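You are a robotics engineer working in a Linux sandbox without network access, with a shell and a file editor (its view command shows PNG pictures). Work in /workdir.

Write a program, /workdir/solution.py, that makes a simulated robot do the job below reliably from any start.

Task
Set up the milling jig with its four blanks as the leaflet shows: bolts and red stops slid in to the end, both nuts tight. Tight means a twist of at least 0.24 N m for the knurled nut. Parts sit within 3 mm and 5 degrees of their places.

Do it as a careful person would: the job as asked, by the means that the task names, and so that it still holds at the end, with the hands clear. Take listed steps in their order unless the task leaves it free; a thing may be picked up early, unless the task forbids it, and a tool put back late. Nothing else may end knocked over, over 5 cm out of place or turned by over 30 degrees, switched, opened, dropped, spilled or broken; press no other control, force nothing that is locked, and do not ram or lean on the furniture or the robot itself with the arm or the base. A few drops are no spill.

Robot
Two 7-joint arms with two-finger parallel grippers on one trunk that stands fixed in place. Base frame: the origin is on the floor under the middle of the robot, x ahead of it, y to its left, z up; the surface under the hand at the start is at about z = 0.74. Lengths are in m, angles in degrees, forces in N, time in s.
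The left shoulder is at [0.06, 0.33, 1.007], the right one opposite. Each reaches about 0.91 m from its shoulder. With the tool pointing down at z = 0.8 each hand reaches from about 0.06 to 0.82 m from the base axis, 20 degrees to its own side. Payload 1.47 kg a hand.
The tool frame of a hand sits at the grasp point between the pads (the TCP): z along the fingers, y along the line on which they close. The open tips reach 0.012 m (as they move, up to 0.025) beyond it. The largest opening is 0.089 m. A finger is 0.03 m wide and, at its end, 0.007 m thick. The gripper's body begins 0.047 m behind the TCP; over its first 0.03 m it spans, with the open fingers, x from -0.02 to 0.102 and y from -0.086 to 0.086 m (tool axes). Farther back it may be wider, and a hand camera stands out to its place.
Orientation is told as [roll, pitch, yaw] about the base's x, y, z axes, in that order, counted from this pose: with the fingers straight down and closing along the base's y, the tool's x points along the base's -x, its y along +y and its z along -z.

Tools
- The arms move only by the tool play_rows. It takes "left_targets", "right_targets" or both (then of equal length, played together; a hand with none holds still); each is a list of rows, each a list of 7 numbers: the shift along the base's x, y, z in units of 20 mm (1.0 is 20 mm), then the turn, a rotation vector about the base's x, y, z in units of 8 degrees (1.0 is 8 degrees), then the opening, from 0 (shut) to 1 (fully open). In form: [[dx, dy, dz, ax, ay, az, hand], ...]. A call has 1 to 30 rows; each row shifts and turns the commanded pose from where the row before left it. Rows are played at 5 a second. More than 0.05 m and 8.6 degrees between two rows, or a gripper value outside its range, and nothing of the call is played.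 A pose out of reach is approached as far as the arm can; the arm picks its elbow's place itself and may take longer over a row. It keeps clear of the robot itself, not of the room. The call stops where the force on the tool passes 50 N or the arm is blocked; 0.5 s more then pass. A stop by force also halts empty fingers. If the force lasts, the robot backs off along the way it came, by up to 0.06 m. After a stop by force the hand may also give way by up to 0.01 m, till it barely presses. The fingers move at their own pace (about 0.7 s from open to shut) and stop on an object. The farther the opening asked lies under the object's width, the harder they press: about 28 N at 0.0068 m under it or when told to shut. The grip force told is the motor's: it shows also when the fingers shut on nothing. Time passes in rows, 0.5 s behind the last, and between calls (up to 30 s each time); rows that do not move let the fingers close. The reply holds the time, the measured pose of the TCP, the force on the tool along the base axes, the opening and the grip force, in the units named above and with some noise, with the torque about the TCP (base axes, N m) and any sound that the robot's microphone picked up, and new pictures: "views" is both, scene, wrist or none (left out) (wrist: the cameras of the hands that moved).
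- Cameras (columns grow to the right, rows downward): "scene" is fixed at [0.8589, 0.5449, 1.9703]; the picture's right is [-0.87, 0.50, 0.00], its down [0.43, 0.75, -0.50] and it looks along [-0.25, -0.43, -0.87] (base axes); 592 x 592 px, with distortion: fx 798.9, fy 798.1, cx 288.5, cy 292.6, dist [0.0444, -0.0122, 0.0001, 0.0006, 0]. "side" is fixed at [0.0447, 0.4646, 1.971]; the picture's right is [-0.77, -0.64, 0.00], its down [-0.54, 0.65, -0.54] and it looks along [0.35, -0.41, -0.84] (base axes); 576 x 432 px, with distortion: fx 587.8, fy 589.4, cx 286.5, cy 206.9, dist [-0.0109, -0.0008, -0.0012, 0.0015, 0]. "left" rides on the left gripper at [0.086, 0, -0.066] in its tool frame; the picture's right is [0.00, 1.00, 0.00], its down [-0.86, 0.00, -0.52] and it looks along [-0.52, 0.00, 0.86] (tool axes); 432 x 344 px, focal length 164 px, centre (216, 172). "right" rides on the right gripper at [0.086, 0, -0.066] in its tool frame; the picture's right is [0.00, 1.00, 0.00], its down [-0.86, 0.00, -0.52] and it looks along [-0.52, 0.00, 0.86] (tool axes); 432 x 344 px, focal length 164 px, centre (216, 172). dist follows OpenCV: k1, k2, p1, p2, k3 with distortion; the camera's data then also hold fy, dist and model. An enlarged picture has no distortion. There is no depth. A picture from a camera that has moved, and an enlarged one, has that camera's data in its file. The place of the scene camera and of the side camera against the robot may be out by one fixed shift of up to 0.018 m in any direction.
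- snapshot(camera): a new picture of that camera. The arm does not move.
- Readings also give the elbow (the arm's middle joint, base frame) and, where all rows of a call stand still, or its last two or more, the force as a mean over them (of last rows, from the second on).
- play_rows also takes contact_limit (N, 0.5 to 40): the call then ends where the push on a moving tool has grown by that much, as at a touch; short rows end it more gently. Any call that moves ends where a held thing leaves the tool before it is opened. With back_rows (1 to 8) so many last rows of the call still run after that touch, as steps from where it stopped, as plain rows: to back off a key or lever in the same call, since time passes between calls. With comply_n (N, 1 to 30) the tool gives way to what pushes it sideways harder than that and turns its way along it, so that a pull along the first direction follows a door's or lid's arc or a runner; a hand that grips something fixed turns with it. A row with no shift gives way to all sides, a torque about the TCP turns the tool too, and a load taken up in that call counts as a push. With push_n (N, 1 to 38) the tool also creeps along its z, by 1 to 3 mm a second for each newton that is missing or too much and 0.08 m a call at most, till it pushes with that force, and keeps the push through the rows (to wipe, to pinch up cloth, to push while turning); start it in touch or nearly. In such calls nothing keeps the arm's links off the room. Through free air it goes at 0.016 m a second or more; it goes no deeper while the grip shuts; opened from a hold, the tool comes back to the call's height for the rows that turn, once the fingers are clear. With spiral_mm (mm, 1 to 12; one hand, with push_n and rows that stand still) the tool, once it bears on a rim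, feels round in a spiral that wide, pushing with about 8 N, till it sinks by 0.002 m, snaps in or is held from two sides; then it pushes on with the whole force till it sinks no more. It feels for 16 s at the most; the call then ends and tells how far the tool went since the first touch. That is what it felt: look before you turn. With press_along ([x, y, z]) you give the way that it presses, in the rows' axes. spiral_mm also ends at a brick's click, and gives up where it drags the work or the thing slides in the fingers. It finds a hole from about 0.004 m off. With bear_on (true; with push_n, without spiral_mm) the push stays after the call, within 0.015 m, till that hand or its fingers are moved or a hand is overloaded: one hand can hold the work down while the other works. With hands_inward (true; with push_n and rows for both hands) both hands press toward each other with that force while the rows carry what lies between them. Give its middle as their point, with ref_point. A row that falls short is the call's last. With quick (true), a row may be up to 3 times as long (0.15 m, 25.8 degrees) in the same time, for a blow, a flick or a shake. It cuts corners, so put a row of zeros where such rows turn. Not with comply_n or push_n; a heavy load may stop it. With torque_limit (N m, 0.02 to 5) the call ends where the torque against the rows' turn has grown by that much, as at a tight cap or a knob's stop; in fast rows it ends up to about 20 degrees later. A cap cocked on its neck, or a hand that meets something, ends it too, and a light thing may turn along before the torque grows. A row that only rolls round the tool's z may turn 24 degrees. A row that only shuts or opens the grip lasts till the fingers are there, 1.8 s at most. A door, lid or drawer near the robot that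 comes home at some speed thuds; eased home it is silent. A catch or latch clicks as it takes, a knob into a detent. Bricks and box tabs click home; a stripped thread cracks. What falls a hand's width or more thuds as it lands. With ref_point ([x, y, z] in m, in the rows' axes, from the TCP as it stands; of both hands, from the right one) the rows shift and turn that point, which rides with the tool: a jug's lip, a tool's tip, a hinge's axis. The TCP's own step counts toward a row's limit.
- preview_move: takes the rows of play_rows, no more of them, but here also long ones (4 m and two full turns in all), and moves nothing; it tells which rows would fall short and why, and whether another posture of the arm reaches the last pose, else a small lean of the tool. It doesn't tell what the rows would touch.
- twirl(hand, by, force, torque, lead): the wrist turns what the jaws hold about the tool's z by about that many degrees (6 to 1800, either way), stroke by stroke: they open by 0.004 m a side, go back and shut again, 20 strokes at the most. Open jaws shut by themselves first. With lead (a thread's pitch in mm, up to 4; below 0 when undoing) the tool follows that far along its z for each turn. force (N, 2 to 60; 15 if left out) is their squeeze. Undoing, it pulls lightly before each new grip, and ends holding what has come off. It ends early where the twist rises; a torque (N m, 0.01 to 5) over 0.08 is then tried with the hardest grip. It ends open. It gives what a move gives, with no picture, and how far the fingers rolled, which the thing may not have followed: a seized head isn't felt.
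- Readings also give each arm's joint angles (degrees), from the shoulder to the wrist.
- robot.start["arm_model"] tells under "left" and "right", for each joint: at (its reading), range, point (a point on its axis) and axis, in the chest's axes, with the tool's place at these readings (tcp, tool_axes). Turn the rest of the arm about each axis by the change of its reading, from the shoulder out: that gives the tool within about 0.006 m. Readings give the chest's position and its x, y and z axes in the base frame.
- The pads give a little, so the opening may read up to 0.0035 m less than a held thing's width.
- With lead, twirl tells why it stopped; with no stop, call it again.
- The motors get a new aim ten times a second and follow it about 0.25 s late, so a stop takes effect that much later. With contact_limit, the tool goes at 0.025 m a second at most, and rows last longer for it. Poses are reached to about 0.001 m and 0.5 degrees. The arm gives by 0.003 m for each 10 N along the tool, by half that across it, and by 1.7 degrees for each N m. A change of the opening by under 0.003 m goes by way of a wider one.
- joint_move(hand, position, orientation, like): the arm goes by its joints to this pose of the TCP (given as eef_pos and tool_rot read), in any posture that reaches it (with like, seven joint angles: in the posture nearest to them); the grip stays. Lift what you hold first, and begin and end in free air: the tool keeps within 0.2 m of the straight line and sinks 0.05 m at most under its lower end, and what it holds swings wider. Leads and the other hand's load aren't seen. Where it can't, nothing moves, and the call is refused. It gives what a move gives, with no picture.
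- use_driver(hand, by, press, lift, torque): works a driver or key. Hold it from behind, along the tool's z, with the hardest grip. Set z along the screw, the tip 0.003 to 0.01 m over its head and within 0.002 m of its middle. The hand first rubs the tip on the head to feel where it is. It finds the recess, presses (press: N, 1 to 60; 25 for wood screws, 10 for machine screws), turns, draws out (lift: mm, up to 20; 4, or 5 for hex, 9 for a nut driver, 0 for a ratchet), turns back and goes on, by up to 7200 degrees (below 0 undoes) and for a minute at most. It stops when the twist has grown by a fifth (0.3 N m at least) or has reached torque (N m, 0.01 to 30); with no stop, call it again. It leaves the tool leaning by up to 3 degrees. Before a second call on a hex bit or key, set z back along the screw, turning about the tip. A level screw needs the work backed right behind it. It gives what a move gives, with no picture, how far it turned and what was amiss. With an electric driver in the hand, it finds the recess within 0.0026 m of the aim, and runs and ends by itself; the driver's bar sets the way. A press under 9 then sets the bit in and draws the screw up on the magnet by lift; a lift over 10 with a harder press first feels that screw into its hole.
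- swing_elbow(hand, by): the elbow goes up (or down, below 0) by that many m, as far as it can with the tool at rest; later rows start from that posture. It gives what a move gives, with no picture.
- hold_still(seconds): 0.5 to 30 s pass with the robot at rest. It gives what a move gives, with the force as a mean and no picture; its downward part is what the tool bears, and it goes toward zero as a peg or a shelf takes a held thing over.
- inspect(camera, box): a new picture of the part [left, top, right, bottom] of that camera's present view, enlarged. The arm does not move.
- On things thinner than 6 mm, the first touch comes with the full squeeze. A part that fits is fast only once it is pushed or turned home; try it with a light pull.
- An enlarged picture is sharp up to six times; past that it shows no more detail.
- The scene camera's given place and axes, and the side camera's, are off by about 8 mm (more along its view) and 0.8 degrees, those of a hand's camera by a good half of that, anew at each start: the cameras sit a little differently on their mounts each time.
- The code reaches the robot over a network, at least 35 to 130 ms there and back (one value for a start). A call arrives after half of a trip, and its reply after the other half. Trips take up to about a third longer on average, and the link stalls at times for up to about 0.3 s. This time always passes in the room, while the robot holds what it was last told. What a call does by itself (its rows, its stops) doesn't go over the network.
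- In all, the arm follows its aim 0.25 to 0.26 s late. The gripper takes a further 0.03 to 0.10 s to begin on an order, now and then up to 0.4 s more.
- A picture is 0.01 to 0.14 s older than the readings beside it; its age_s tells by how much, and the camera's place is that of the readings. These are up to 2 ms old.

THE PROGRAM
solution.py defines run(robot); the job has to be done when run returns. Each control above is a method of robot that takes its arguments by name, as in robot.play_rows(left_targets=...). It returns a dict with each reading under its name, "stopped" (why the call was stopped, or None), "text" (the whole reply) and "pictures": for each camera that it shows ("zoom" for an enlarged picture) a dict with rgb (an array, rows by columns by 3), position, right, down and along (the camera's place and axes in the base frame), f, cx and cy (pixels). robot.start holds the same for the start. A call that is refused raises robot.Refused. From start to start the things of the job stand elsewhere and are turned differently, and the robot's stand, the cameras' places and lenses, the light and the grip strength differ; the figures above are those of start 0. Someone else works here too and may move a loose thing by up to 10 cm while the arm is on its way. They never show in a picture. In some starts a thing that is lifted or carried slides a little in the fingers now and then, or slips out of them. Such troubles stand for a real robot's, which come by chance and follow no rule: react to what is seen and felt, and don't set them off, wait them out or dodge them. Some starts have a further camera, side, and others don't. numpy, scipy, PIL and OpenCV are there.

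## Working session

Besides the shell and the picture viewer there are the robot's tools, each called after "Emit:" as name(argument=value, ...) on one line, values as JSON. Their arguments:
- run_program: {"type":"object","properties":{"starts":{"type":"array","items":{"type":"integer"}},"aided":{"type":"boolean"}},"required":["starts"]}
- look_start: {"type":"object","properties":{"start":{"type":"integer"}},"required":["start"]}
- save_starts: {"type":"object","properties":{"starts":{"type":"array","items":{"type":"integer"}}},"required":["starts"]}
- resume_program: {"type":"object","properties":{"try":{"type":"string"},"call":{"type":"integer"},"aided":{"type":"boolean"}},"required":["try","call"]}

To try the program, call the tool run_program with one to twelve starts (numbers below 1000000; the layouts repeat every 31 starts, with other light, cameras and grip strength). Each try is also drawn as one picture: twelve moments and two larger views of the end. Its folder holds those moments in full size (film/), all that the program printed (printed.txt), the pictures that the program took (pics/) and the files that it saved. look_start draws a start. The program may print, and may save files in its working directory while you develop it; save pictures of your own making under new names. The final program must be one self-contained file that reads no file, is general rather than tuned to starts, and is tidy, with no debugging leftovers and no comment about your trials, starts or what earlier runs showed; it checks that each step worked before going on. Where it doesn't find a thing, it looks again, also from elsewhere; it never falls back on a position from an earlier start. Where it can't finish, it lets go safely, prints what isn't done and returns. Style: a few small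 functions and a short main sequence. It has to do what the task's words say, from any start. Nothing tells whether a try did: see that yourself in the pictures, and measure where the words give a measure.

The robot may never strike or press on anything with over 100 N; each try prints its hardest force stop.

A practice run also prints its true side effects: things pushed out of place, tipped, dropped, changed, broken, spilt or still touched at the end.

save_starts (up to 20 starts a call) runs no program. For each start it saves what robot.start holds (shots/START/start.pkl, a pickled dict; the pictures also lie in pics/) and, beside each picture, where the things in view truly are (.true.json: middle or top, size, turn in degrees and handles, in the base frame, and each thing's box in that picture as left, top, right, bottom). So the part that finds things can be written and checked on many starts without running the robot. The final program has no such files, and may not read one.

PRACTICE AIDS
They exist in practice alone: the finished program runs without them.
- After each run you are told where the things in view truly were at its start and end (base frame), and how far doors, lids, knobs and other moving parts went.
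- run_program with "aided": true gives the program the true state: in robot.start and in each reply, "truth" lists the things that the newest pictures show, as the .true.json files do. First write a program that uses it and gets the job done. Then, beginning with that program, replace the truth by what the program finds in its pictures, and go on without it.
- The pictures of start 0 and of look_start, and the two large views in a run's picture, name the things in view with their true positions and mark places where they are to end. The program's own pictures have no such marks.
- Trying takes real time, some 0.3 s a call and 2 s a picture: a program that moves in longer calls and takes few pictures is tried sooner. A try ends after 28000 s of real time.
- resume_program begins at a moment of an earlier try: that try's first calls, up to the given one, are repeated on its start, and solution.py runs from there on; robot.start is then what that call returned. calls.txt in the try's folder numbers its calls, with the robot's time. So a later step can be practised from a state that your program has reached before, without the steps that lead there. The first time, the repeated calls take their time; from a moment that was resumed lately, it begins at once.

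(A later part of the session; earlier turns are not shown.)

```bash
cd /workdir && cat src/e_plan.py
```

```text
# ---------------------------------------------------------------- planning

GAP = 0.005         # air between each finger and a part before the grip
CRUISE = 0.145      # all but the leaflet is lower than this
AMPLE = 0.007       # more room than this is no better
STYLES = sorted(product((0, 12, 24, 36), (0, -0.005, 0.005, -0.01, 0.01)),
                key=lambda style: style[0] / 12000 + abs(style[1]) / 5)       # lean, and shift along the pads
BITES = sorted((abs(shift) / 8 + (0.008 - depth) / 3, shift, depth)           # cost, that shift, and depth
               for shift, depth in product((0, -0.006, 0.006, -0.011, 0.011), (0.008, 0.005, 0.0025)))


@dataclass(eq=False)
class Seat(Thing):
    """A part where it is to end, and the pose at which the last, straight part of its way begins."""
    entry: np.ndarray

    @property
    def path(self):
        shares = spaced(0, 1, 0.25) if apart(self.pose, self.entry) > 0.01 else [1]
        return [self.entry + share * (self.pose - self.entry) for share in shares]


@dataclass
class Plan:
    merit: float
    room: float
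    arm: Arm
    part: Thing
    grasp: np.ndarray       # the tool in the part's frame
    width: float
    seat: Seat
    turn: float = 0.0       # of the part in its seat

    @property
    def tool(self):
        return self.part.pose @ self.grasp

    def hover(self, margin):
        """The tool with its fingertips so far over the part."""
        return raised(self.tool, self.part.skin[:, 2].max() - lowest(self.tool, self.width)[0] + margin)


def seats(jig):
    """The seats in the order of the leaflet."""
    def slid(shape, x, y, half):
        return Seat(shape, jig @ at(x, y, APRON), jig @ at(MOUTH - half - 0.005, y, APRON))

    def lowered(shape, x, y, z, rim, yaw=0):
        return Seat(shape, jig @ at(x, y, z, yaw), jig @ at(x, y, rim + 0.004, yaw))

    return ([slid(BOLT, 0, y, 0.014) for y in SLOTS] + [slid(STOP, -0.0365, y, 0.0225) for y in SLOTS]
            + [lowered(PIN, PIN_HOLE, 0, APRON, PLATE)]
            + [lowered(LINER, 0, y, APRON, PLATE) for y in BORES]
            + [lowered(BLANK, 0, y, APRON, 0.054) for y in BORES]
            + [lowered(CLAMP, 0, y, 0.082, 0.12, 90) for y in SLOTS]
            + [lowered(WASHER, 0, y, 0.096, 0.12) for y in SLOTS]
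            + [lowered(NUT, 0, y, 0.104, 0.12) for y in SLOTS])


def grasps(shape, lean, shift):
    """For each turn of the hand about a part: the tool in the part's frame, and the part's width."""
    x, z = shape.grip
    height = max(z, 0.001 + 0.015 * np.sin(np.radians(lean)))
    if height + shift * np.tan(np.radians(lean)) > z + 0.0025:
        return {}
    turns = range(0, 360, 90 if len(shape.widths) > 1 else 10)
    widths = {turn: shape.widths[turn // 90 % len(shape.widths)] for turn in turns}
    return {turn: (at(x, 0, height, turn) @ tool_at(shift, 0, 0, 0, lean) @ at(z=-tip_depth(width)), width)
            for turn, width in widths.items()}


@cache
def hand_bounds(width):
    fingers = finger(width)
    low, high = (np.array([getattr(box, end) for box in fingers + HAND]) for end in ("low", "high"))
    high[:len(fingers), 1] += GAP
    return low.T[..., None], high.T[..., None]


def lowest(tool, width):
    """The height of the lowest corner of each of the hand's boxes, the fingertips first."""
    low, high = (bounds[..., 0].T * tool[2, :3] for bounds in hand_bounds(width))
    return tool[2, 3] + np.minimum(low, high) @ [1, 0, 1] - abs(high[:, 1])


def clearance(tool, width, points):
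    """How near the hand comes to those points that are not under its fingertips."""
    local = tool[:3, :3].T @ (points[points[:, 2] > lowest(tool, width)[0] - 0.001] - tool[:3, 3]).T
    local[1] = abs(local[1])
    local = local[:, None, (local[1] < 0.09) & (local[0] > -0.07) & (local[0] < 0.12)]
    low, high = hand_bounds(width)
    return np.maximum(low - local, local - high).max(0).min(initial=1.0)


def overhead(tool, hang):
    """The pose above this one in which all that hangs so far under the tool clears the parts."""
    return raised(tool, max(0, TABLE + CRUISE + hang - tool[2, 3]))


def in_front(tool, jig):
    """This pose, drawn back from the leaflet."""
    return at(x=min(0, jig[0, 3] + 0.08 - tool[0, 3])) @ tool


def obstacles(bench, pose, *but, reach=0.06):
    points = np.vstack([thing.skin for thing in bench.things(*but)])
    return points[norm(points[:, :2] - pose[:2, 3], axis=1) < reach + 1.5 * (points[:, 2] - TABLE)]


def room(bench, arm, poses, grasp, width, points):
    """The least room of an arm that comes down to the first of a part's poses and goes through the rest."""
    tools = [pose @ grasp for pose in poses]
    above = overhead(tools[0], (tools[0] - poses[0])[2, 3])
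    tools.append(in_front(above, bench.jig))
    if any(arm.slack(tool) < 0.006 for tool in (above, tools[0], *tools[-2:])):
        return -1.0
    return min(AMPLE, *(clearance(tool, width, points) for tool in tools))


def best_plan(bench, parts, seat=None, styles=STYLES, but=None):
    """The best way to take one of these parts, and to bring it to the seat if one is given."""
    shape, best, least_cost = parts[0].shape, Plan(-1, -1, *[None] * 6), 1
    points = {thing: obstacles(bench, thing.pose, thing, but) for thing in parts + [seat] if thing}
    for lean, shift in styles:
        cost, options = lean / 12000 + abs(shift) / 5, grasps(shape, lean, shift)
        if AMPLE - cost <= best.room - least_cost:
            break
        for arm in bench.arms:
            def ways(thing, poses):
                rooms = {turn: room(bench, arm, poses, *option, points[thing]) for turn, option in options.items()}
                return [(turn, value, arm.winding(poses[0] @ options[turn][0]))
                        for turn, value in rooms.items() if value > -1]

            puts = ways(seat, seat.path) if seat else [(0, AMPLE, 180)]
            takes = [(part, *way) for part in parts if puts for way in ways(part, [part.pose])]
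            waking = 0.0005 * (apart(arm.pose, arm.home) < 0.02)
            for (part, a, take, first), (b, put, last) in product(takes, puts):
                turning = abs(first - 180) + abs(last - 180) / 2 + abs(first - last)
                crossing = max(0, -arm.side * part.pose[1, 3] - 0.1)
                merit = min(take, put) - cost - turning / 500000 - crossing / 200 - waking
                if merit > best.merit and not (seat and shape.period and (b - a) % shape.period):
                    best, least_cost = Plan(merit, min(take, put), arm, part, *options[a], seat, b - a), cost
    return best


def free_spots(bench, part, near):
    """Places on the table with room around them, the nearest first."""
    others = KDTree(np.vstack([thing.skin[:, :2] for thing in bench.things(part)]))
    spots = [at(*bench.jig[:2, 3] + place) for place in product(spaced(-0.29, -0.01, 0.04), spaced(-0.48, 0.48, 0.04))]
    return sorted((spot for spot in spots if others.query(spot[:2, 3])[0] > 0.07), key=lambda spot: apart(spot, near))


def plan_aside(bench, part, seat=None):
    """A way to set a part down on a free spot, from which it can then go to the seat if one is given."""
    if part.toppled:
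        return None
    enough, best = min(0.005, best_plan(bench, [part]).room - 0.001), None
    for spot in free_spots(bench, part, at(0.45, (part.pose[1, 3] + (seat or part).pose[1, 3]) / 4))[:40]:
        for turn in range(0, part.shape.period or 1, 30):
            pose = spot @ at(z=TABLE, yaw=turn)
            if seat and best_plan(bench, [Thing(part.shape, pose)], seat, STYLES[:1], but=part).room < 0.002:
                continue
            plan = best_plan(bench, [part], Seat(part.shape, pose, raised(pose, 0.006)), but=part)
            best = plan if best is None or plan.merit > best.merit else best
            if best.room >= enough:
                return best
    return best


def reaches(bench, arm, *tools):
    """Whether an arm would get down to each of these poses in turn, and up again."""
    ways = [(in_front(overhead(tool, 0.06), bench.jig), overhead(tool, 0.06)) for tool in tools]
    return arm.manages(*(pose for tool, (front, over) in zip(tools, ways) for pose in (front, over, tool, over, front)))


def placings(bench, plan, rest):
    """The plan with its part set down in this way, for each of the nearest free spots at which the hand has room."""
    def has_room(pose):
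        return room(bench, plan.arm, [pose], plan.grasp, plan.width, points) > 0.004

    points = np.vstack([thing.skin for thing in bench.things(plan.part)])
    spots = free_spots(bench, plan.part, at(0.45, plan.part.pose[1, 3] * 0.8))[:60:3]
    poses = (spot @ at(yaw=turn) @ rest for spot, turn in product(spots, sorted(range(-180, 180, 45), key=abs)))
    if lowest(rest @ plan.grasp, plan.width).min() > TABLE - 0.002:
        for pose in islice(filter(has_room, poses), 24):
            yield replace(plan, seat=Seat(plan.part.shape, pose, raised(pose, 0.006)))


def plan_release(bench):
    """A way to set the load down on a free spot: upright, or else as it hangs."""
    arm, shape = bench.arm, bench.arm.load.shape
    plan = Plan(0, 0, arm, Thing(shape, arm.pose @ arm.load.pose), inv(arm.load.pose), arm.width, None)
    for turned in (at(yaw=angles(plan.part.pose)[0]), plan.part.pose):
        for placing in placings(bench, plan, shape.resting(turned)):
            if reaches(bench, arm, placing.seat.pose @ plan.grasp):
                return placing
    raise Trouble(f"there is no free spot for the {shape.name}")


def axles(part):
    """Lines along which the fingers can close on a toppled part: point, direction, width, and the turn to give it."""
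    shape, axis, lean = part.shape, part.pose[:3, 2], tilt(part.pose)
    (x, z), reserve = shape.grip, 0.007 if lean > 170 else 0.004
    ways = [at(yaw=turn)[:3, 0] for turn in range(0, 360, 45)] if lean > 170 else [np.cross(axis, UP)]
    for way, turn in product(ways, (lean - shape.settles if lean < 100 else 90, 0)):
        width = shape.widths[-1 if abs(way @ part.pose[:3, 0]) > 0.5 * norm(way) else 0]
        yield apply(part.pose, [x, 0, min(z + 0.008, shape.height - reserve)]), way / norm(way), width, turn
    if abs(lean - 90) < 20 and shape is not BOLT:
        yield apply(part.pose, [x, 0, shape.height / 2]), axis, shape.height, 0


def lying_grasps(part):
    """Grasps of a toppled part that keep the hand off the table: cost, grasp, width, and how it then rests."""
    for point, way, width, turn in axles(part):
        rest = part.shape.resting(twisted(part.pose, np.r_[0, 0, 0, way * np.radians(turn)]))
        for (x, y, z), lean in product((way, -way), (-30, -21, -12, 0, 15, 30, 45, 60, 69)):
            base = at(*point, np.degrees(np.arctan2(-x, y)), roll=np.degrees(np.arcsin(z))) @ tool_at(0, 0, 0, 0, lean)
            for cost, shift, depth in BITES:
                tool = base @ at(shift, 0, depth - tip_depth(width))
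                grasp = inv(part.pose) @ tool
                if (min(*lowest(tool, width), *lowest(rest @ grasp, width)) > TABLE + 0.0008
                        and clearance(tool, width + 0.002, part.skin) > 0):
                    yield cost + max(abs(lean), tilt(rest @ grasp @ DOWN)) / 30000, grasp, width, rest
                    break


def lying_plans(bench, part, rising, least, suits=lambda pose: True):
    """Ways with this much room to take a toppled part and to set it down, turned toward upright or not."""
    points, plans = obstacles(bench, part.pose, part, reach=0.3), []
    for (cost, grasp, width, rest), arm in product(lying_grasps(part), bench.arms):
        if rising == (tilt(rest) < tilt(part.pose) - 1):
            space = room(bench, arm, [part.pose], grasp, width, points)
            merit = space - cost - abs(arm.winding(part.pose @ grasp) - 180) / 100000
            plans += [(Plan(merit, space, arm, part, grasp, width, None), rest)] * int(space > least)
    for plan, rest in sorted(plans, key=lambda pair: -pair[0].merit)[:8]:
        if reaches(bench, plan.arm, plan.tool):
            for placing in placings(bench, plan, rest):
                if suits(placing.seat.pose) and reaches(bench, plan.arm, plan.tool, placing.seat.pose @ plan.grasp):
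                    yield placing


def plan_righting(bench, part, least):
    """A way to stand a toppled part up, or else to lay it where that can be done; None if there is none."""
    def suits(pose):
        return any(lying_plans(without, Thing(part.shape, pose), True, 0.003))

    without = bench.imagined(other for other in bench.loose if other is not part)
    return next(chain(lying_plans(bench, part, True, least), lying_plans(bench, part, False, least, suits)), None)


def plan_clearing(bench, part):
    """A way to set aside a standing part that keeps the hands from a toppled one."""
    standing = [other for other in bench.loose if not other.toppled]
    plan = standing and plan_righting(bench.imagined(set(bench.loose) - set(standing)), part, 0.003)
    if plan:
        aside = plan_aside(bench, min(standing, key=lambda other: clearance(plan.tool, plan.width, other.skin)))
        return aside if aside and aside.room > -0.003 else None


def plan_recovery(bench, part):
    return plan_righting(bench, part, 0.003) or plan_clearing(bench, part) or plan_righting(bench, part, -0.002)


def must_go_first(bench, seat, part):
    """A loose part that stands in the way to a seat, or that can't be taken once the seat is filled."""
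    way = KDTree(Thing(seat.shape, seat.entry).skin)
    now, later = bench.imagined([]), bench.imagined([], [seat])
    for other in bench.loose:
        high = other.skin[other.skin[:, 2] > seat.entry[2, 3] + 0.001]
        if other is part or other.toppled or apart(other.pose, seat.pose) > 0.16:
            continue
        if len(high) and way.query(high)[0].min() < 0.015:
            return other
        left = best_plan(later, [other]).room
        if left < 0.003 and left < best_plan(now, [other]).room - 0.001:
            return other


def detours(bench, parts, seat, styles):
    """Moves that may make more room, each with the room that it has and makes."""
    easiest = best_plan(bench, parts)
    if easiest.arm:
        yield plan_aside(bench, easiest.part, seat), AMPLE
    for other in bench.loose:
        if other not in parts and any(apart(other.pose, thing.pose) < 0.13 for thing in parts + [seat]):
            rest = bench.imagined(part for part in bench.loose if part is not other)
            made = max(best_plan(rest, parts, seat, styles).room,
                       best_plan(rest, parts).room if easiest.room < 0.003 else -1)
            if made > easiest.room + 0.001 or easiest.room >= 0.003:
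                yield plan_aside(bench, other), made


def next_plan(bench, seat):
    """The next move toward filling a seat: straight there, or first onto a free spot."""
    parts = [part for part in bench.loose if part.shape is seat.shape and not part.toppled]
    if not parts:
        raise Trouble(f"no {seat.shape.name} stands ready")
    styles = STYLES[:1] if seat.shape is NUT else STYLES
    plan = best_plan(bench, parts, seat, styles)
    first = must_go_first(bench, seat, plan.part)
    if first:
        plan = plan_aside(bench, first, seat if first in parts else None) or plan
    elif plan.room < 0.003:
        best = plan.room + 0.001
        for detour, made in detours(bench, parts, seat, styles):
            if detour and min(detour.room, made) > best:
                plan, best = detour, min(detour.room, made) + 0.001
            if best > 0.004:
                break
    if plan.room < -0.003:
        raise Trouble(f"no hand gets at a {seat.shape.name}")
    return plan
```

```bash
cd /workdir && cat src/f_act.py src/g_main.py
```

```text
# ---------------------------------------------------------------- handling

TORQUES = np.linspace(0.335, 0.265, 8)      # N m, for a nut; less each time, as a weak grip slips
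PITCH = 1.5         # mm, of its thread
THREAD = 0.008      # a nut stands this far over its seat where its thread begins


def clear_over(arm, pose):
    """The pose above this one in which the fingers and their load clear the parts."""
    return overhead(pose, max(0.027, -(arm.load.skin @ pose[2, :3]).min() if arm.load else 0))


def travel(bench, goal):
    """Go up, over and down to a pose, passing in front of the leaflet."""
    arm = bench.arm
    up, over = clear_over(arm, arm.pose), clear_over(arm, goal)
    stops = [arm.pose]
    for pose in (up, in_front(up, bench.jig), in_front(over, bench.jig), over):
        if norm(pose - stops[-1]) > 0.004:
            stops.append(pose)
    if len(stops) > 1:
        arm.move(*stops[1:])
    arm.reach(over)
    arm.reach(goal)


def call_on(bench, arm):
    """Send the other arm home, and give this one a good posture."""
    if bench.arm is not arm:
        send_home(bench)
        bench.arm = arm
    if abs(arm.read("joint angles")[2]) > 50:
        level = tool_at(*in_front(arm.pose, bench.jig)[:3, 3], angles(arm.pose @ DOWN)[0])
        arm.move(overhead(arm.pose, 0.1), overhead(level, 0.1))
        if arm.pose[2, 3] > TABLE + CRUISE + 0.09:
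            arm.straighten_elbow()


def send_home(bench):
    travel(bench, bench.arm.home)
    call_on(bench, bench.arm)


def look_from(bench, spot, winding):
    """Bring a hand over a spot of the table, or as near to it as it gets."""
    arm = bench.arm if bench.arm.side * spot[1, 3] > -0.1 else bench.arms[bench.arm.side > 0]
    pose = in_front(tool_at(max(0.34, spot[0, 3]), spot[1, 3], 0.93, arm.bearing(spot) + winding), bench.jig)
    while arm.slack(pose) < 0.015:
        pose = at(*(np.array([0.45, 0.3 * arm.side]) - pose[:2, 3]) * 0.05) @ pose
    call_on(bench, arm)
    travel(bench, pose)


def examine(bench, thing, gone=()):
    """Look closely at a sighted part from two sides, and note it; the answer is whether it is there."""
    views = []
    for winding in sorted((100, 260), key=lambda winding: abs(winding - bench.arm.winding(bench.arm.pose))):
        look_from(bench, at(*thing.middle), winding)
        views.append(bench.arm.look_at(thing.middle, max(0.06, 0.85 * thing.shape.height)))
    score, thing = recognise(views, thing, bench.things(*gone))
    return score > 0.4 and bench.note(thing, gone)


def scan(bench):
    """Look from where the hand is for parts that are missing, or no longer where they were."""
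    def wanted(shape):
        return bench.missing(shape) or any(part.shape is shape for part in gone)

    view = bench.arm.look()
    gone = [part for part in bench.loose if bench.has_gone(part, view)]
    log2("   gone", [(part.shape.name, part.pose[:2, 3]) for part in gone])  # DBG
    for shape in filter(wanted, PARTS):
        hints, tried = [hint for rest in shape.rests for hint in sightings([view], rest, bench.things(*gone))], []
        for _, thing in sorted(hints, key=lambda hint: -hint[0]):
            fresh = bench.is_free(thing, gone) and all(norm(thing.middle - other) > 0.03 for other in tried)
            if fresh and wanted(shape) and len(tried) < 3:
                tried.append(thing.middle)
                examine(bench, thing, gone)


def measure(bench, part, flips=(0,)):
    """Look closely at a part that rests on something; the answer is its pose, or None."""
    view = bench.arm.look_at(part.middle, max(0.04, 0.7 * part.shape.height))
    others = bench.things(part)
    turns = [a + b for a in flips for b in range(-12, 13, 4)] if len(part.turns(6)) > 1 else [0]
    pose, score = locate([view], part.shape, part.pose, 0.01 if part.toppled else 0.006, turns, others)
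    log("   measure", part.shape.name, (pose - part.pose)[:3, 3] * 1000, angles(inv(part.pose) @ pose)[0], score)  # DBG
    dump("measure_" + part.shape.name, view, (part.shape, pose, others))  # DBG
    return pose if score > 0.35 else None


def approach(bench, plan):
    """Bring the open fingers over a part, and make sure that it and its neighbours are as planned."""
    arm, part, before = plan.arm, plan.part, plan.part.pose
    call_on(bench, arm)
    arm.asked = plan.width + 2 * GAP
    travel(bench, clear_over(arm, plan.tool))
    scan(bench)
    if norm(part.pose - before) > 0.004:
        raise Trouble(f"a {part.shape.name} has been moved")
    call_on(bench, arm)
    travel(bench, clear_over(arm, plan.tool))
    if room(bench, arm, [before], plan.grasp, plan.width, obstacles(bench, before, part)) < plan.room - 0.003:
        raise Trouble(f"something new stands beside a {part.shape.name}")
    arm.move(plan.hover(0.02))
    pose = measure(bench, part, (0, 180) if part.shape is STOP else (0,))
    if pose is None:
        bench.loose.remove(part)
        raise Trouble(f"a {part.shape.name} is no longer where it was")
    part.pose = pose
    space = room(bench, arm, [pose], plan.grasp, plan.width, obstacles(bench, pose, part))
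    if norm(twist_between(before, pose)[3:]) > 0.5 or space < min(0.002, plan.room - 0.002):
        raise Trouble(f"the way to a {part.shape.name} is not as planned")


def grasp_part(plan):
    """Come down around a part and shut the fingers on it; a washer is so low that they go down to the table."""
    arm, part, name, tool = plan.arm, plan.part, plan.part.shape.name, plan.tool
    arm.reach(plan.hover(0.004))
    arm.feel(arm.way_to(raised(tool, -0.006 if part.shape is WASHER else 0)), 3)
    if arm.way_to(tool)[2] < -0.003:
        raise Trouble(f"the fingers met something on the way to a {name}")
    arm.grip(0)
    if abs(arm.opening - plan.width + 0.001) > 0.0035:
        raise Trouble(f"the fingers missed a {name}")
    held = inv(arm.pose) @ part.pose
    arm.load, arm.width = Thing(part.shape, at(y=-(held @ plan.grasp)[1, 3]) @ held), plan.width


def take(bench, plan):
    approach(bench, plan)
    grasp_part(plan)
    bench.loose.remove(plan.part)


def check_load(arm, view):
    """Measure how the load sits in the fingers: as it was taken, slid along them, or also tilted."""
    shape, tool = arm.load.shape, arm.pose
    x, y, z = tool[:3, :3].T
    expected, pads, none = tool @ arm.load.pose, tool @ at(z=tip_depth(arm.width) - 0.008), np.zeros(3)
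    spun = [expected @ at(yaw=turn) for turn in (range(-24, 25, 12) if shape is BOLT else [0])]
    slid = [pose @ at(z=-by) for pose in spun for by in ((0, 0.024, 0.048) if shape is BOLT else [0])]
    tilted = [pads @ at(pitch=angle) @ inv(pads) @ pose for pose in slid for angle in range(-24, 25, 4)]
    twists = [np.r_[x, none], np.r_[y, none]] + [np.r_[none, expected[:3, 2]]] * bool(shape.period)
    fits = []
    for doubt, guesses, axes, span, more in ((0, spun, [x, y], 0.002, []),
                                             (0.05, slid, [x, UP], 0.014, [np.r_[UP, none]]),
                                             (0.12, tilted, [x, z], 0.014, [np.r_[z, none], np.r_[none, y]])):
        for guess in search([view], shape, guesses, axes, span, 0.001):
            pose = refine([view], shape, guess, np.array(twists + more))
            sideways = abs(x @ (pose @ inv(expected) @ pads - pads)[:3, 3])
            fits.append((quality([view], shape, pose) - doubt - 0.1 * ramp(sideways, 0.001, 0.003), pose))
            log2("      fit", doubt, (inv(tool) @ (pose - expected))[:3, 3] * 1000, angles(inv(expected) @ pose), fits[-1][0])  # DBG
    score, pose = max(fits, key=lambda fit: fit[0])
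    log("   hold", shape.name, (inv(tool) @ (pose - expected))[:3, 3] * 1000, angles(inv(expected) @ pose), [max(f[0] for f in part) for part in np.array_split(np.array(fits, object), [min(3, len(spun)), 2 * min(3, len(spun))])])  # DBG
    dump("hold_" + shape.name, view, (shape, pose), (shape, expected))  # DBG
    if score < 0.2:
        raise Trouble(f"a {shape.name} isn't seen in the fingers")
    arm.load.pose = inv(tool) @ pose


def sight(bench, seat):
    """Measure the load and its seat in one picture; the answer is how far the seat lies from where it was thought."""
    arm = bench.arm
    load = Thing(arm.load.shape, arm.pose @ arm.load.pose)
    view = arm.look_at((load.middle + seat.entry[:3, 3]) / 2 - 0.01 * UP, 0.07)
    check_load(arm, view)
    load.pose = arm.pose @ arm.load.pose
    others = bench.things()[1:] + [load]
    jig = refine([view], JIG_TOP, bench.jig, SHIFT_AND_TURN, others, reaches=(7, 4, 3, 2))
    shift = jig @ inv(bench.jig) if quality([view], JIG_TOP, jig, others) > 0.5 else np.eye(4)
    log("   jig", (shift @ seat.entry - seat.entry)[:3, 3] * 1000, angles(shift)[0], quality([view], JIG_TOP, jig, others))  # DBG
    items = [(load.shape, load.pose), (JIG_TOP, jig, others)]  # DBG
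    if seat.shape in (CLAMP, WASHER, NUT):
        end = shift @ raised(seat.entry, -0.004)
        pose, score = locate([view], BOLT_END, end, 0.003, others=[load], step=0.0005)
        log("   bolt end", (pose - end)[:3, 3] * 1000, score)  # DBG
        items.append((BOLT_END, pose, [load]))  # DBG
        if score > 0.3:
            shift = pose @ inv(end) @ shift
    dump("sight_" + seat.shape.name, view, *items)  # DBG
    return shift


def slide_in(arm, entry, end):
    """Set the load on the apron and push it along the slot.

    Where it meets the mouth, try beside that, unless it may have been shoved along the fingers.
    """
    arm.move(raised(entry, 0.006))
    if not arm.feel(-0.014 * UP, 2.5):
        return False
    log("   apron", arm.way_to(entry) * -1000)  # DBG
    along = (end - entry)[:3, 3] / apart(entry, end)
    across, press = np.cross(UP, along), -0.0012 * UP
    for sidestep in arm.side * np.array([0.0004, 0.0009, 0, 0.0013, -0.0006]):    # the shoulder joint lags a little
        arm.regrip(press + across * (arm.way_to(end) @ across + sidestep))
        touched = arm.feel(along * (arm.way_to(end) @ along + 0.006), 7)
        log("   slid to", (arm.pose - end)[:3, 3] * 1000)  # DBG
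        if touched and apart(arm.pose, end) < 0.004:
            return True
        shoved = apart(arm.pose, entry) > 0.008
        arm.feel(along * (arm.way_to(entry) @ along) - press, 20)
        if shoved:
            break
    if apart(arm.pose, entry) > 0.004:
        arm.load = None
        raise Trouble("a part is stuck in its slot")
    return False


def lower_in(arm, entry, end):
    """Lower the load into its hole, or over its bolt; where it stays on the rim, aim anew and then feel round."""
    for attempt in range(4):
        if attempt == 0:
            arm.move(entry)
        elif attempt == 2:
            arm.move(at(*(end - arm.pose)[:2, 3] * 0.6) @ entry)
        elif attempt == 3:
            arm.play([arm.row()] * 2, push_n=12, spiral_mm=3, press_along=[0, 0, -1])
            log("   SPIRAL to", (arm.pose - end)[:3, 3] * 1000)  # DBG
        arm.feel(UP * (arm.way_to(end)[2] - 0.006), 12)
        log("   lowered to", (arm.pose - end)[:3, 3] * 1000)  # DBG
        if arm.way_to(end)[2] > -0.002:
            return True
    arm.feel(UP * arm.way_to(entry)[2], 20)
    return False


def twirl(arm, by, torque):
    """Turn a nut on its bolt, and the open hand back; the answer is whether the twist rose to this torque."""
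    start, arm.load = arm.aim, None
    stopped = arm.call("twirl", hand=arm.name, by=by, force=15, torque=float(torque), lead=PITCH if by > 0 else -PITCH)
    arm.grip(arm.width + 3 * GAP)
    arm.move(start)
    return "torque asked for" in (stopped or "")


def start_nut(arm, entry, end):
    """Set the nut on its bolt and turn it till the thread has taken."""
    if not lower_in(arm, entry, raised(end, THREAD)):
        return False
    twirl(arm, 400, TORQUES[0])
    return True


def let_go(bench):
    arm = bench.arm
    arm.load = None
    arm.grip(arm.width + 2 * GAP)
    arm.move(clear_over(arm, raised(arm.pose, 0.03)))


def mount(bench, plan):
    """Bring the load into its seat."""
    arm, seat, turn = plan.arm, plan.seat, at(yaw=plan.turn)
    fit = {BOLT: slide_in, STOP: slide_in, NUT: start_nut}.get(seat.shape, lower_in)
    for _ in range(3):
        back = at(x=-0.025 if seat.shape is CLAMP else 0)
        travel(bench, raised(seat.entry @ turn @ inv(arm.load.pose) @ back, 0.065 if seat.shape is BOLT else 0.03))
        shift = sight(bench, seat)
        moved = arm.load.pose @ plan.grasp
        if norm(moved[:3, 3]) > 0.009 or tilt(plan.grasp @ arm.load.pose) > 4:
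            raise Trouble(f"a {seat.shape.name} has slid in the fingers")
        if fit(arm, *(shift @ pose @ turn @ inv(arm.load.pose) for pose in (seat.entry, seat.pose))):
            bench.mounted.append(seat)
            return let_go(bench)
    raise Trouble(f"a {seat.shape.name} doesn't go into its place")


def set_down(bench, plan):
    """Set the load down on a free spot."""
    arm, part = plan.arm, Thing(plan.seat.shape, plan.seat.pose @ at(yaw=plan.turn))
    travel(bench, raised(part.pose @ inv(arm.load.pose), 0.035))
    check_load(arm, arm.look_at(apply(arm.pose, arm.load.middle), 0.06))
    end = part.pose @ inv(arm.load.pose)
    arm.move(raised(end, 0.008))
    arm.feel(arm.way_to(raised(end, -0.008)), 4)
    log("   set down", (arm.pose - end)[:3, 3] * 1000)  # DBG
    if arm.way_to(end)[2] < -0.006:
        bench.furniture.append(part)
        raise Trouble(f"something lies where a {part.shape.name} was to be set down")
    let_go(bench)
    if not examine(bench, part):
        raise Trouble(f"a {part.shape.name} isn't where it was set down")


def reach_for(bench, plan, opening):
    """Bring a hand with this opening just over the place at which a plan takes its part."""
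    call_on(bench, plan.arm)
    plan.arm.asked, plan.arm.width = opening, plan.width
    travel(bench, raised(plan.tool, 0.025))
    return plan.arm, plan.tool


def push_home(bench, stop):
    """Push a stop, and the bolt before it, to the end of their slot with the shut fingers."""
    plan = best_plan(bench, [Thing(STOP, stop.pose @ at(-0.033))], but=stop)
    if plan.room < 0:
        raise Trouble("no hand gets at a stop")
    arm, tool = reach_for(bench, plan, 0)
    along = stop.pose[:3, 0]
    if arm.feel(arm.way_to(tool), 3) or not arm.feel(along * 0.025, 8):
        raise Trouble("a stop isn't where it was put")
    log("   pushed", (arm.pose - tool)[:3, 3] * 1000)  # DBG
    arm.move(tool, clear_over(arm, tool))


def turn_nut(bench, nut, by):
    """Undo a nut by so much or, from 0 up, run it down till it is tight, and try the torque once more."""
    plan, tight = best_plan(bench, [nut], styles=STYLES[:1]), 0
    arm, tool = reach_for(bench, plan, plan.width + 2 * GAP)
    arm.move(tool)
    for torque in TORQUES:
        tight += twirl(arm, 120 if tight else by, torque)
        if tight == 2 or by < 0:
            return let_go(bench)
    raise Trouble("a nut doesn't get tight")


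def secure(bench, nut):
    """Tighten a nut with its bolt at the end of the slot; the bolt's head turns a little and shoves the stop."""
    stop = min((seat for seat in bench.mounted if seat.shape is STOP), key=lambda seat: apart(seat.pose, nut.pose))
    for attempt in range(2):
        if attempt:
            turn_nut(bench, nut, -180)
        push_home(bench, stop)
        turn_nut(bench, nut, 1800)
        push_home(bench, stop)
        if sits_right(bench, stop):
            return
    raise Trouble("a stop doesn't stay at the end of its slot")


def misfit(seat, pose):
    """How far a part is from its seat, as a share of what is allowed."""
    turn = abs(angles(inv(seat.pose) @ pose)[0]) if seat.shape is CLAMP else 0
    play = 0.002 if seat.shape in (CLAMP, WASHER) else 0       # they go along with the loose bolt
    return max(apart(seat.pose, pose) / (0.003 + play), turn / 5)


def sits_right(bench, seat):
    """Look whether a part sits right, from further sides if the first leaves a doubt."""
    arm, misfits = bench.arm, []
    for winding in (None, 240, 120):
        if winding:
            travel(bench, clear_over(arm, tool_at(*seat.pose[:3, 3], winding + arm.bearing(seat.pose))))
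        pose = measure(bench, seat)
        if pose is not None:
            misfits.append(misfit(seat, pose))
            if misfits[-1] < 0.75:
                return True
    return bool(misfits) and np.mean(misfits) < 1


# ---------------------------------------------------------------- the job

def sweep(arm, x):
    """Wide pictures of an arm's half of the table, looking outward and then inward."""
    views = []
    for yaw, ahead, ys in ((90, 0.61, (0.05, 0.28, 0.5)), (270, 0.45, (0.5, 0.28, 0.05))):
        for y in ys:
            arm.move(tool_at(ahead + x, arm.side * y, 1.0, arm.side * yaw))
            views.append(arm.look())
    return views


def close_ups(arm, jig):
    """Pictures of the jig from three sides."""
    views, point = [], apply(jig, [-0.01, 0.08 * arm.side, PLATE])
    for yaw, lean in ((270, 0), (180, 15), (90, 0)):
        arm.move(aimed(point, arm.side * yaw, lean, 0.215))
        views.append(arm.look_at(point, 0.095))
    return views


def get_bearings(bench, arm):
    """Find the jig and calibrate an arm's camera on it; the answer is the wide pictures taken."""
    wide, jig = [], bench.jig
    for x in (0, -0.08, 0.05):
        wide += sweep(arm, x)
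        arm.bias = np.mean([view.bias for view in wide], axis=0)
        if bench.jig is None:
            jig = find_jig(wide)
        if jig is not None:
            close = close_ups(arm, jig)
            calibrate(arm, close + wide, jig)
            KEEP[arm.name], KEEP["cal" + arm.name] = wide, close  # DBG
            log("calibrated", arm.name, arm.bias * 1000, arm.mount[:3, 3] * 1000, angles(arm.mount), (inv(arm.frame) @ jig)[:3, 3] * 1000, angles(arm.frame), [quality([view], JIG_TOP, jig) for view in close])  # DBG
            arm.move(raised(arm.pose, 0.06))
            if min(quality([view], JIG_TOP, jig) for view in close) > 0.55:
                bench.jig = jig
                return wide
    raise Trouble(f"the {arm.name} camera doesn't find the jig")


def survey(bench):
    """Find the jig and all that stands around it."""
    left, right = bench.arms
    right.move(right.home)
    bench.arm = left
    views = get_bearings(bench, left)
    left.move(left.home)
    bench.arm, right.frame = right, left.frame
    views += get_bearings(bench, right)
    pickle.dump(({k: [vdict(v) for v in vs] for k, vs in KEEP.items()}, bench.jig), open("views.pkl", "wb"))  # DBG
    bench.furniture = find_furniture(views, bench.jig)
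    seen = [sighting for shape in PARTS for sighting in sightings(views, shape.rests[0], bench.things())]
    for _, thing in sorted(seen, key=lambda sighting: -sighting[0]):
        bench.note(thing)
    log("missing", [(s.name, bench.missing(s)) for s in PARTS if bench.missing(s)])  # DBG


def look_around(bench, winding):
    """Look from one place after another, the nearest first, till no part is missing."""
    spots = [bench.jig @ at(x, y) for x, y in product((-0.22, -0.07, 0.08), spaced(-0.5, 0.5, 0.17))]
    spots.sort(key=lambda spot: apart(spot, bench.arm.pose))
    scan(bench)
    for spot in spots:
        if any(bench.missing(shape) for shape in PARTS):
            look_from(bench, spot, winding)
            scan(bench)
    log("missing", [(s.name, bench.missing(s)) for s in PARTS if bench.missing(s)])  # DBG


def free_hand(bench):
    """Set down what the hand holds, and lift it clear."""
    arm = bench.arm
    if arm.load:
        set_down(bench, plan_release(bench))
    elif arm.asked == 0:
        arm.grip(min(FULL_OPENING, arm.opening + 2 * GAP))
    arm.move(overhead(arm.pose, 0.06))


def righting(bench):
    """A plan for a toppled part, if there is one; it is made with both arms at home."""
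    for part in bench.loose:
        if part.toppled:
            send_home(bench)
            plan = plan_recovery(bench, part)
            if plan:
                return plan


def fill(bench, seat):
    """Bring a part into its seat, setting aside what is in the way."""
    for _ in range(8):
        if seat in bench.mounted:
            break
        save_state(bench)  # DBG
        plan = righting(bench) or next_plan(bench, seat)
        log("PLAN", describe(plan), "" if plan.seat is seat else "ASIDE")  # DBG
        take(bench, plan)
        (mount if plan.seat is seat else set_down)(bench, plan)
    else:
        raise Trouble(f"there is no room for a {seat.shape.name}")
    if seat.shape is NUT:
        secure(bench, seat)
    if not sits_right(bench, seat):
        raise Trouble(f"a {seat.shape.name} doesn't sit right")


def persist(bench, step, *arguments):
    """Do a step; after a trouble, free the hand, look around and try again."""
    for attempt in range(10):
        try:
            if attempt:
                free_hand(bench)
                look_around(bench, 120 if attempt % 2 else 240)
            return step(bench, *arguments)
        except Trouble as trouble:
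            print(f"Trouble: {trouble}")
            log("TROUBLE", trouble)  # DBG
            last = trouble
            if str(trouble).count("slipped"): dump("slip", bench.arm.look())  # DBG
            if str(trouble).startswith("no ") and attempt > 3: break  # DBG
    raise last


def park(bench):
    """Leave both hands empty and at home."""
    try:
        free_hand(bench)
        send_home(bench)
    except Trouble as trouble:
        print(f"The {bench.arm.name} hand is not at home: {trouble}")


def run(robot):
    bench = Bench(robot)
    try:
        survey(bench)
        for seat in seats(bench.jig):
            persist(bench, fill, seat)
        print("The jig is set up.")
    except Trouble as trouble:
        left = [seat.shape.name for seat in seats(np.eye(4))[len(bench.mounted):]]
        print(f"Not done, as {trouble}. Still to be mounted: {', '.join(left) or 'nothing'}.")
    if bench.jig is not None:
        park(bench)
```

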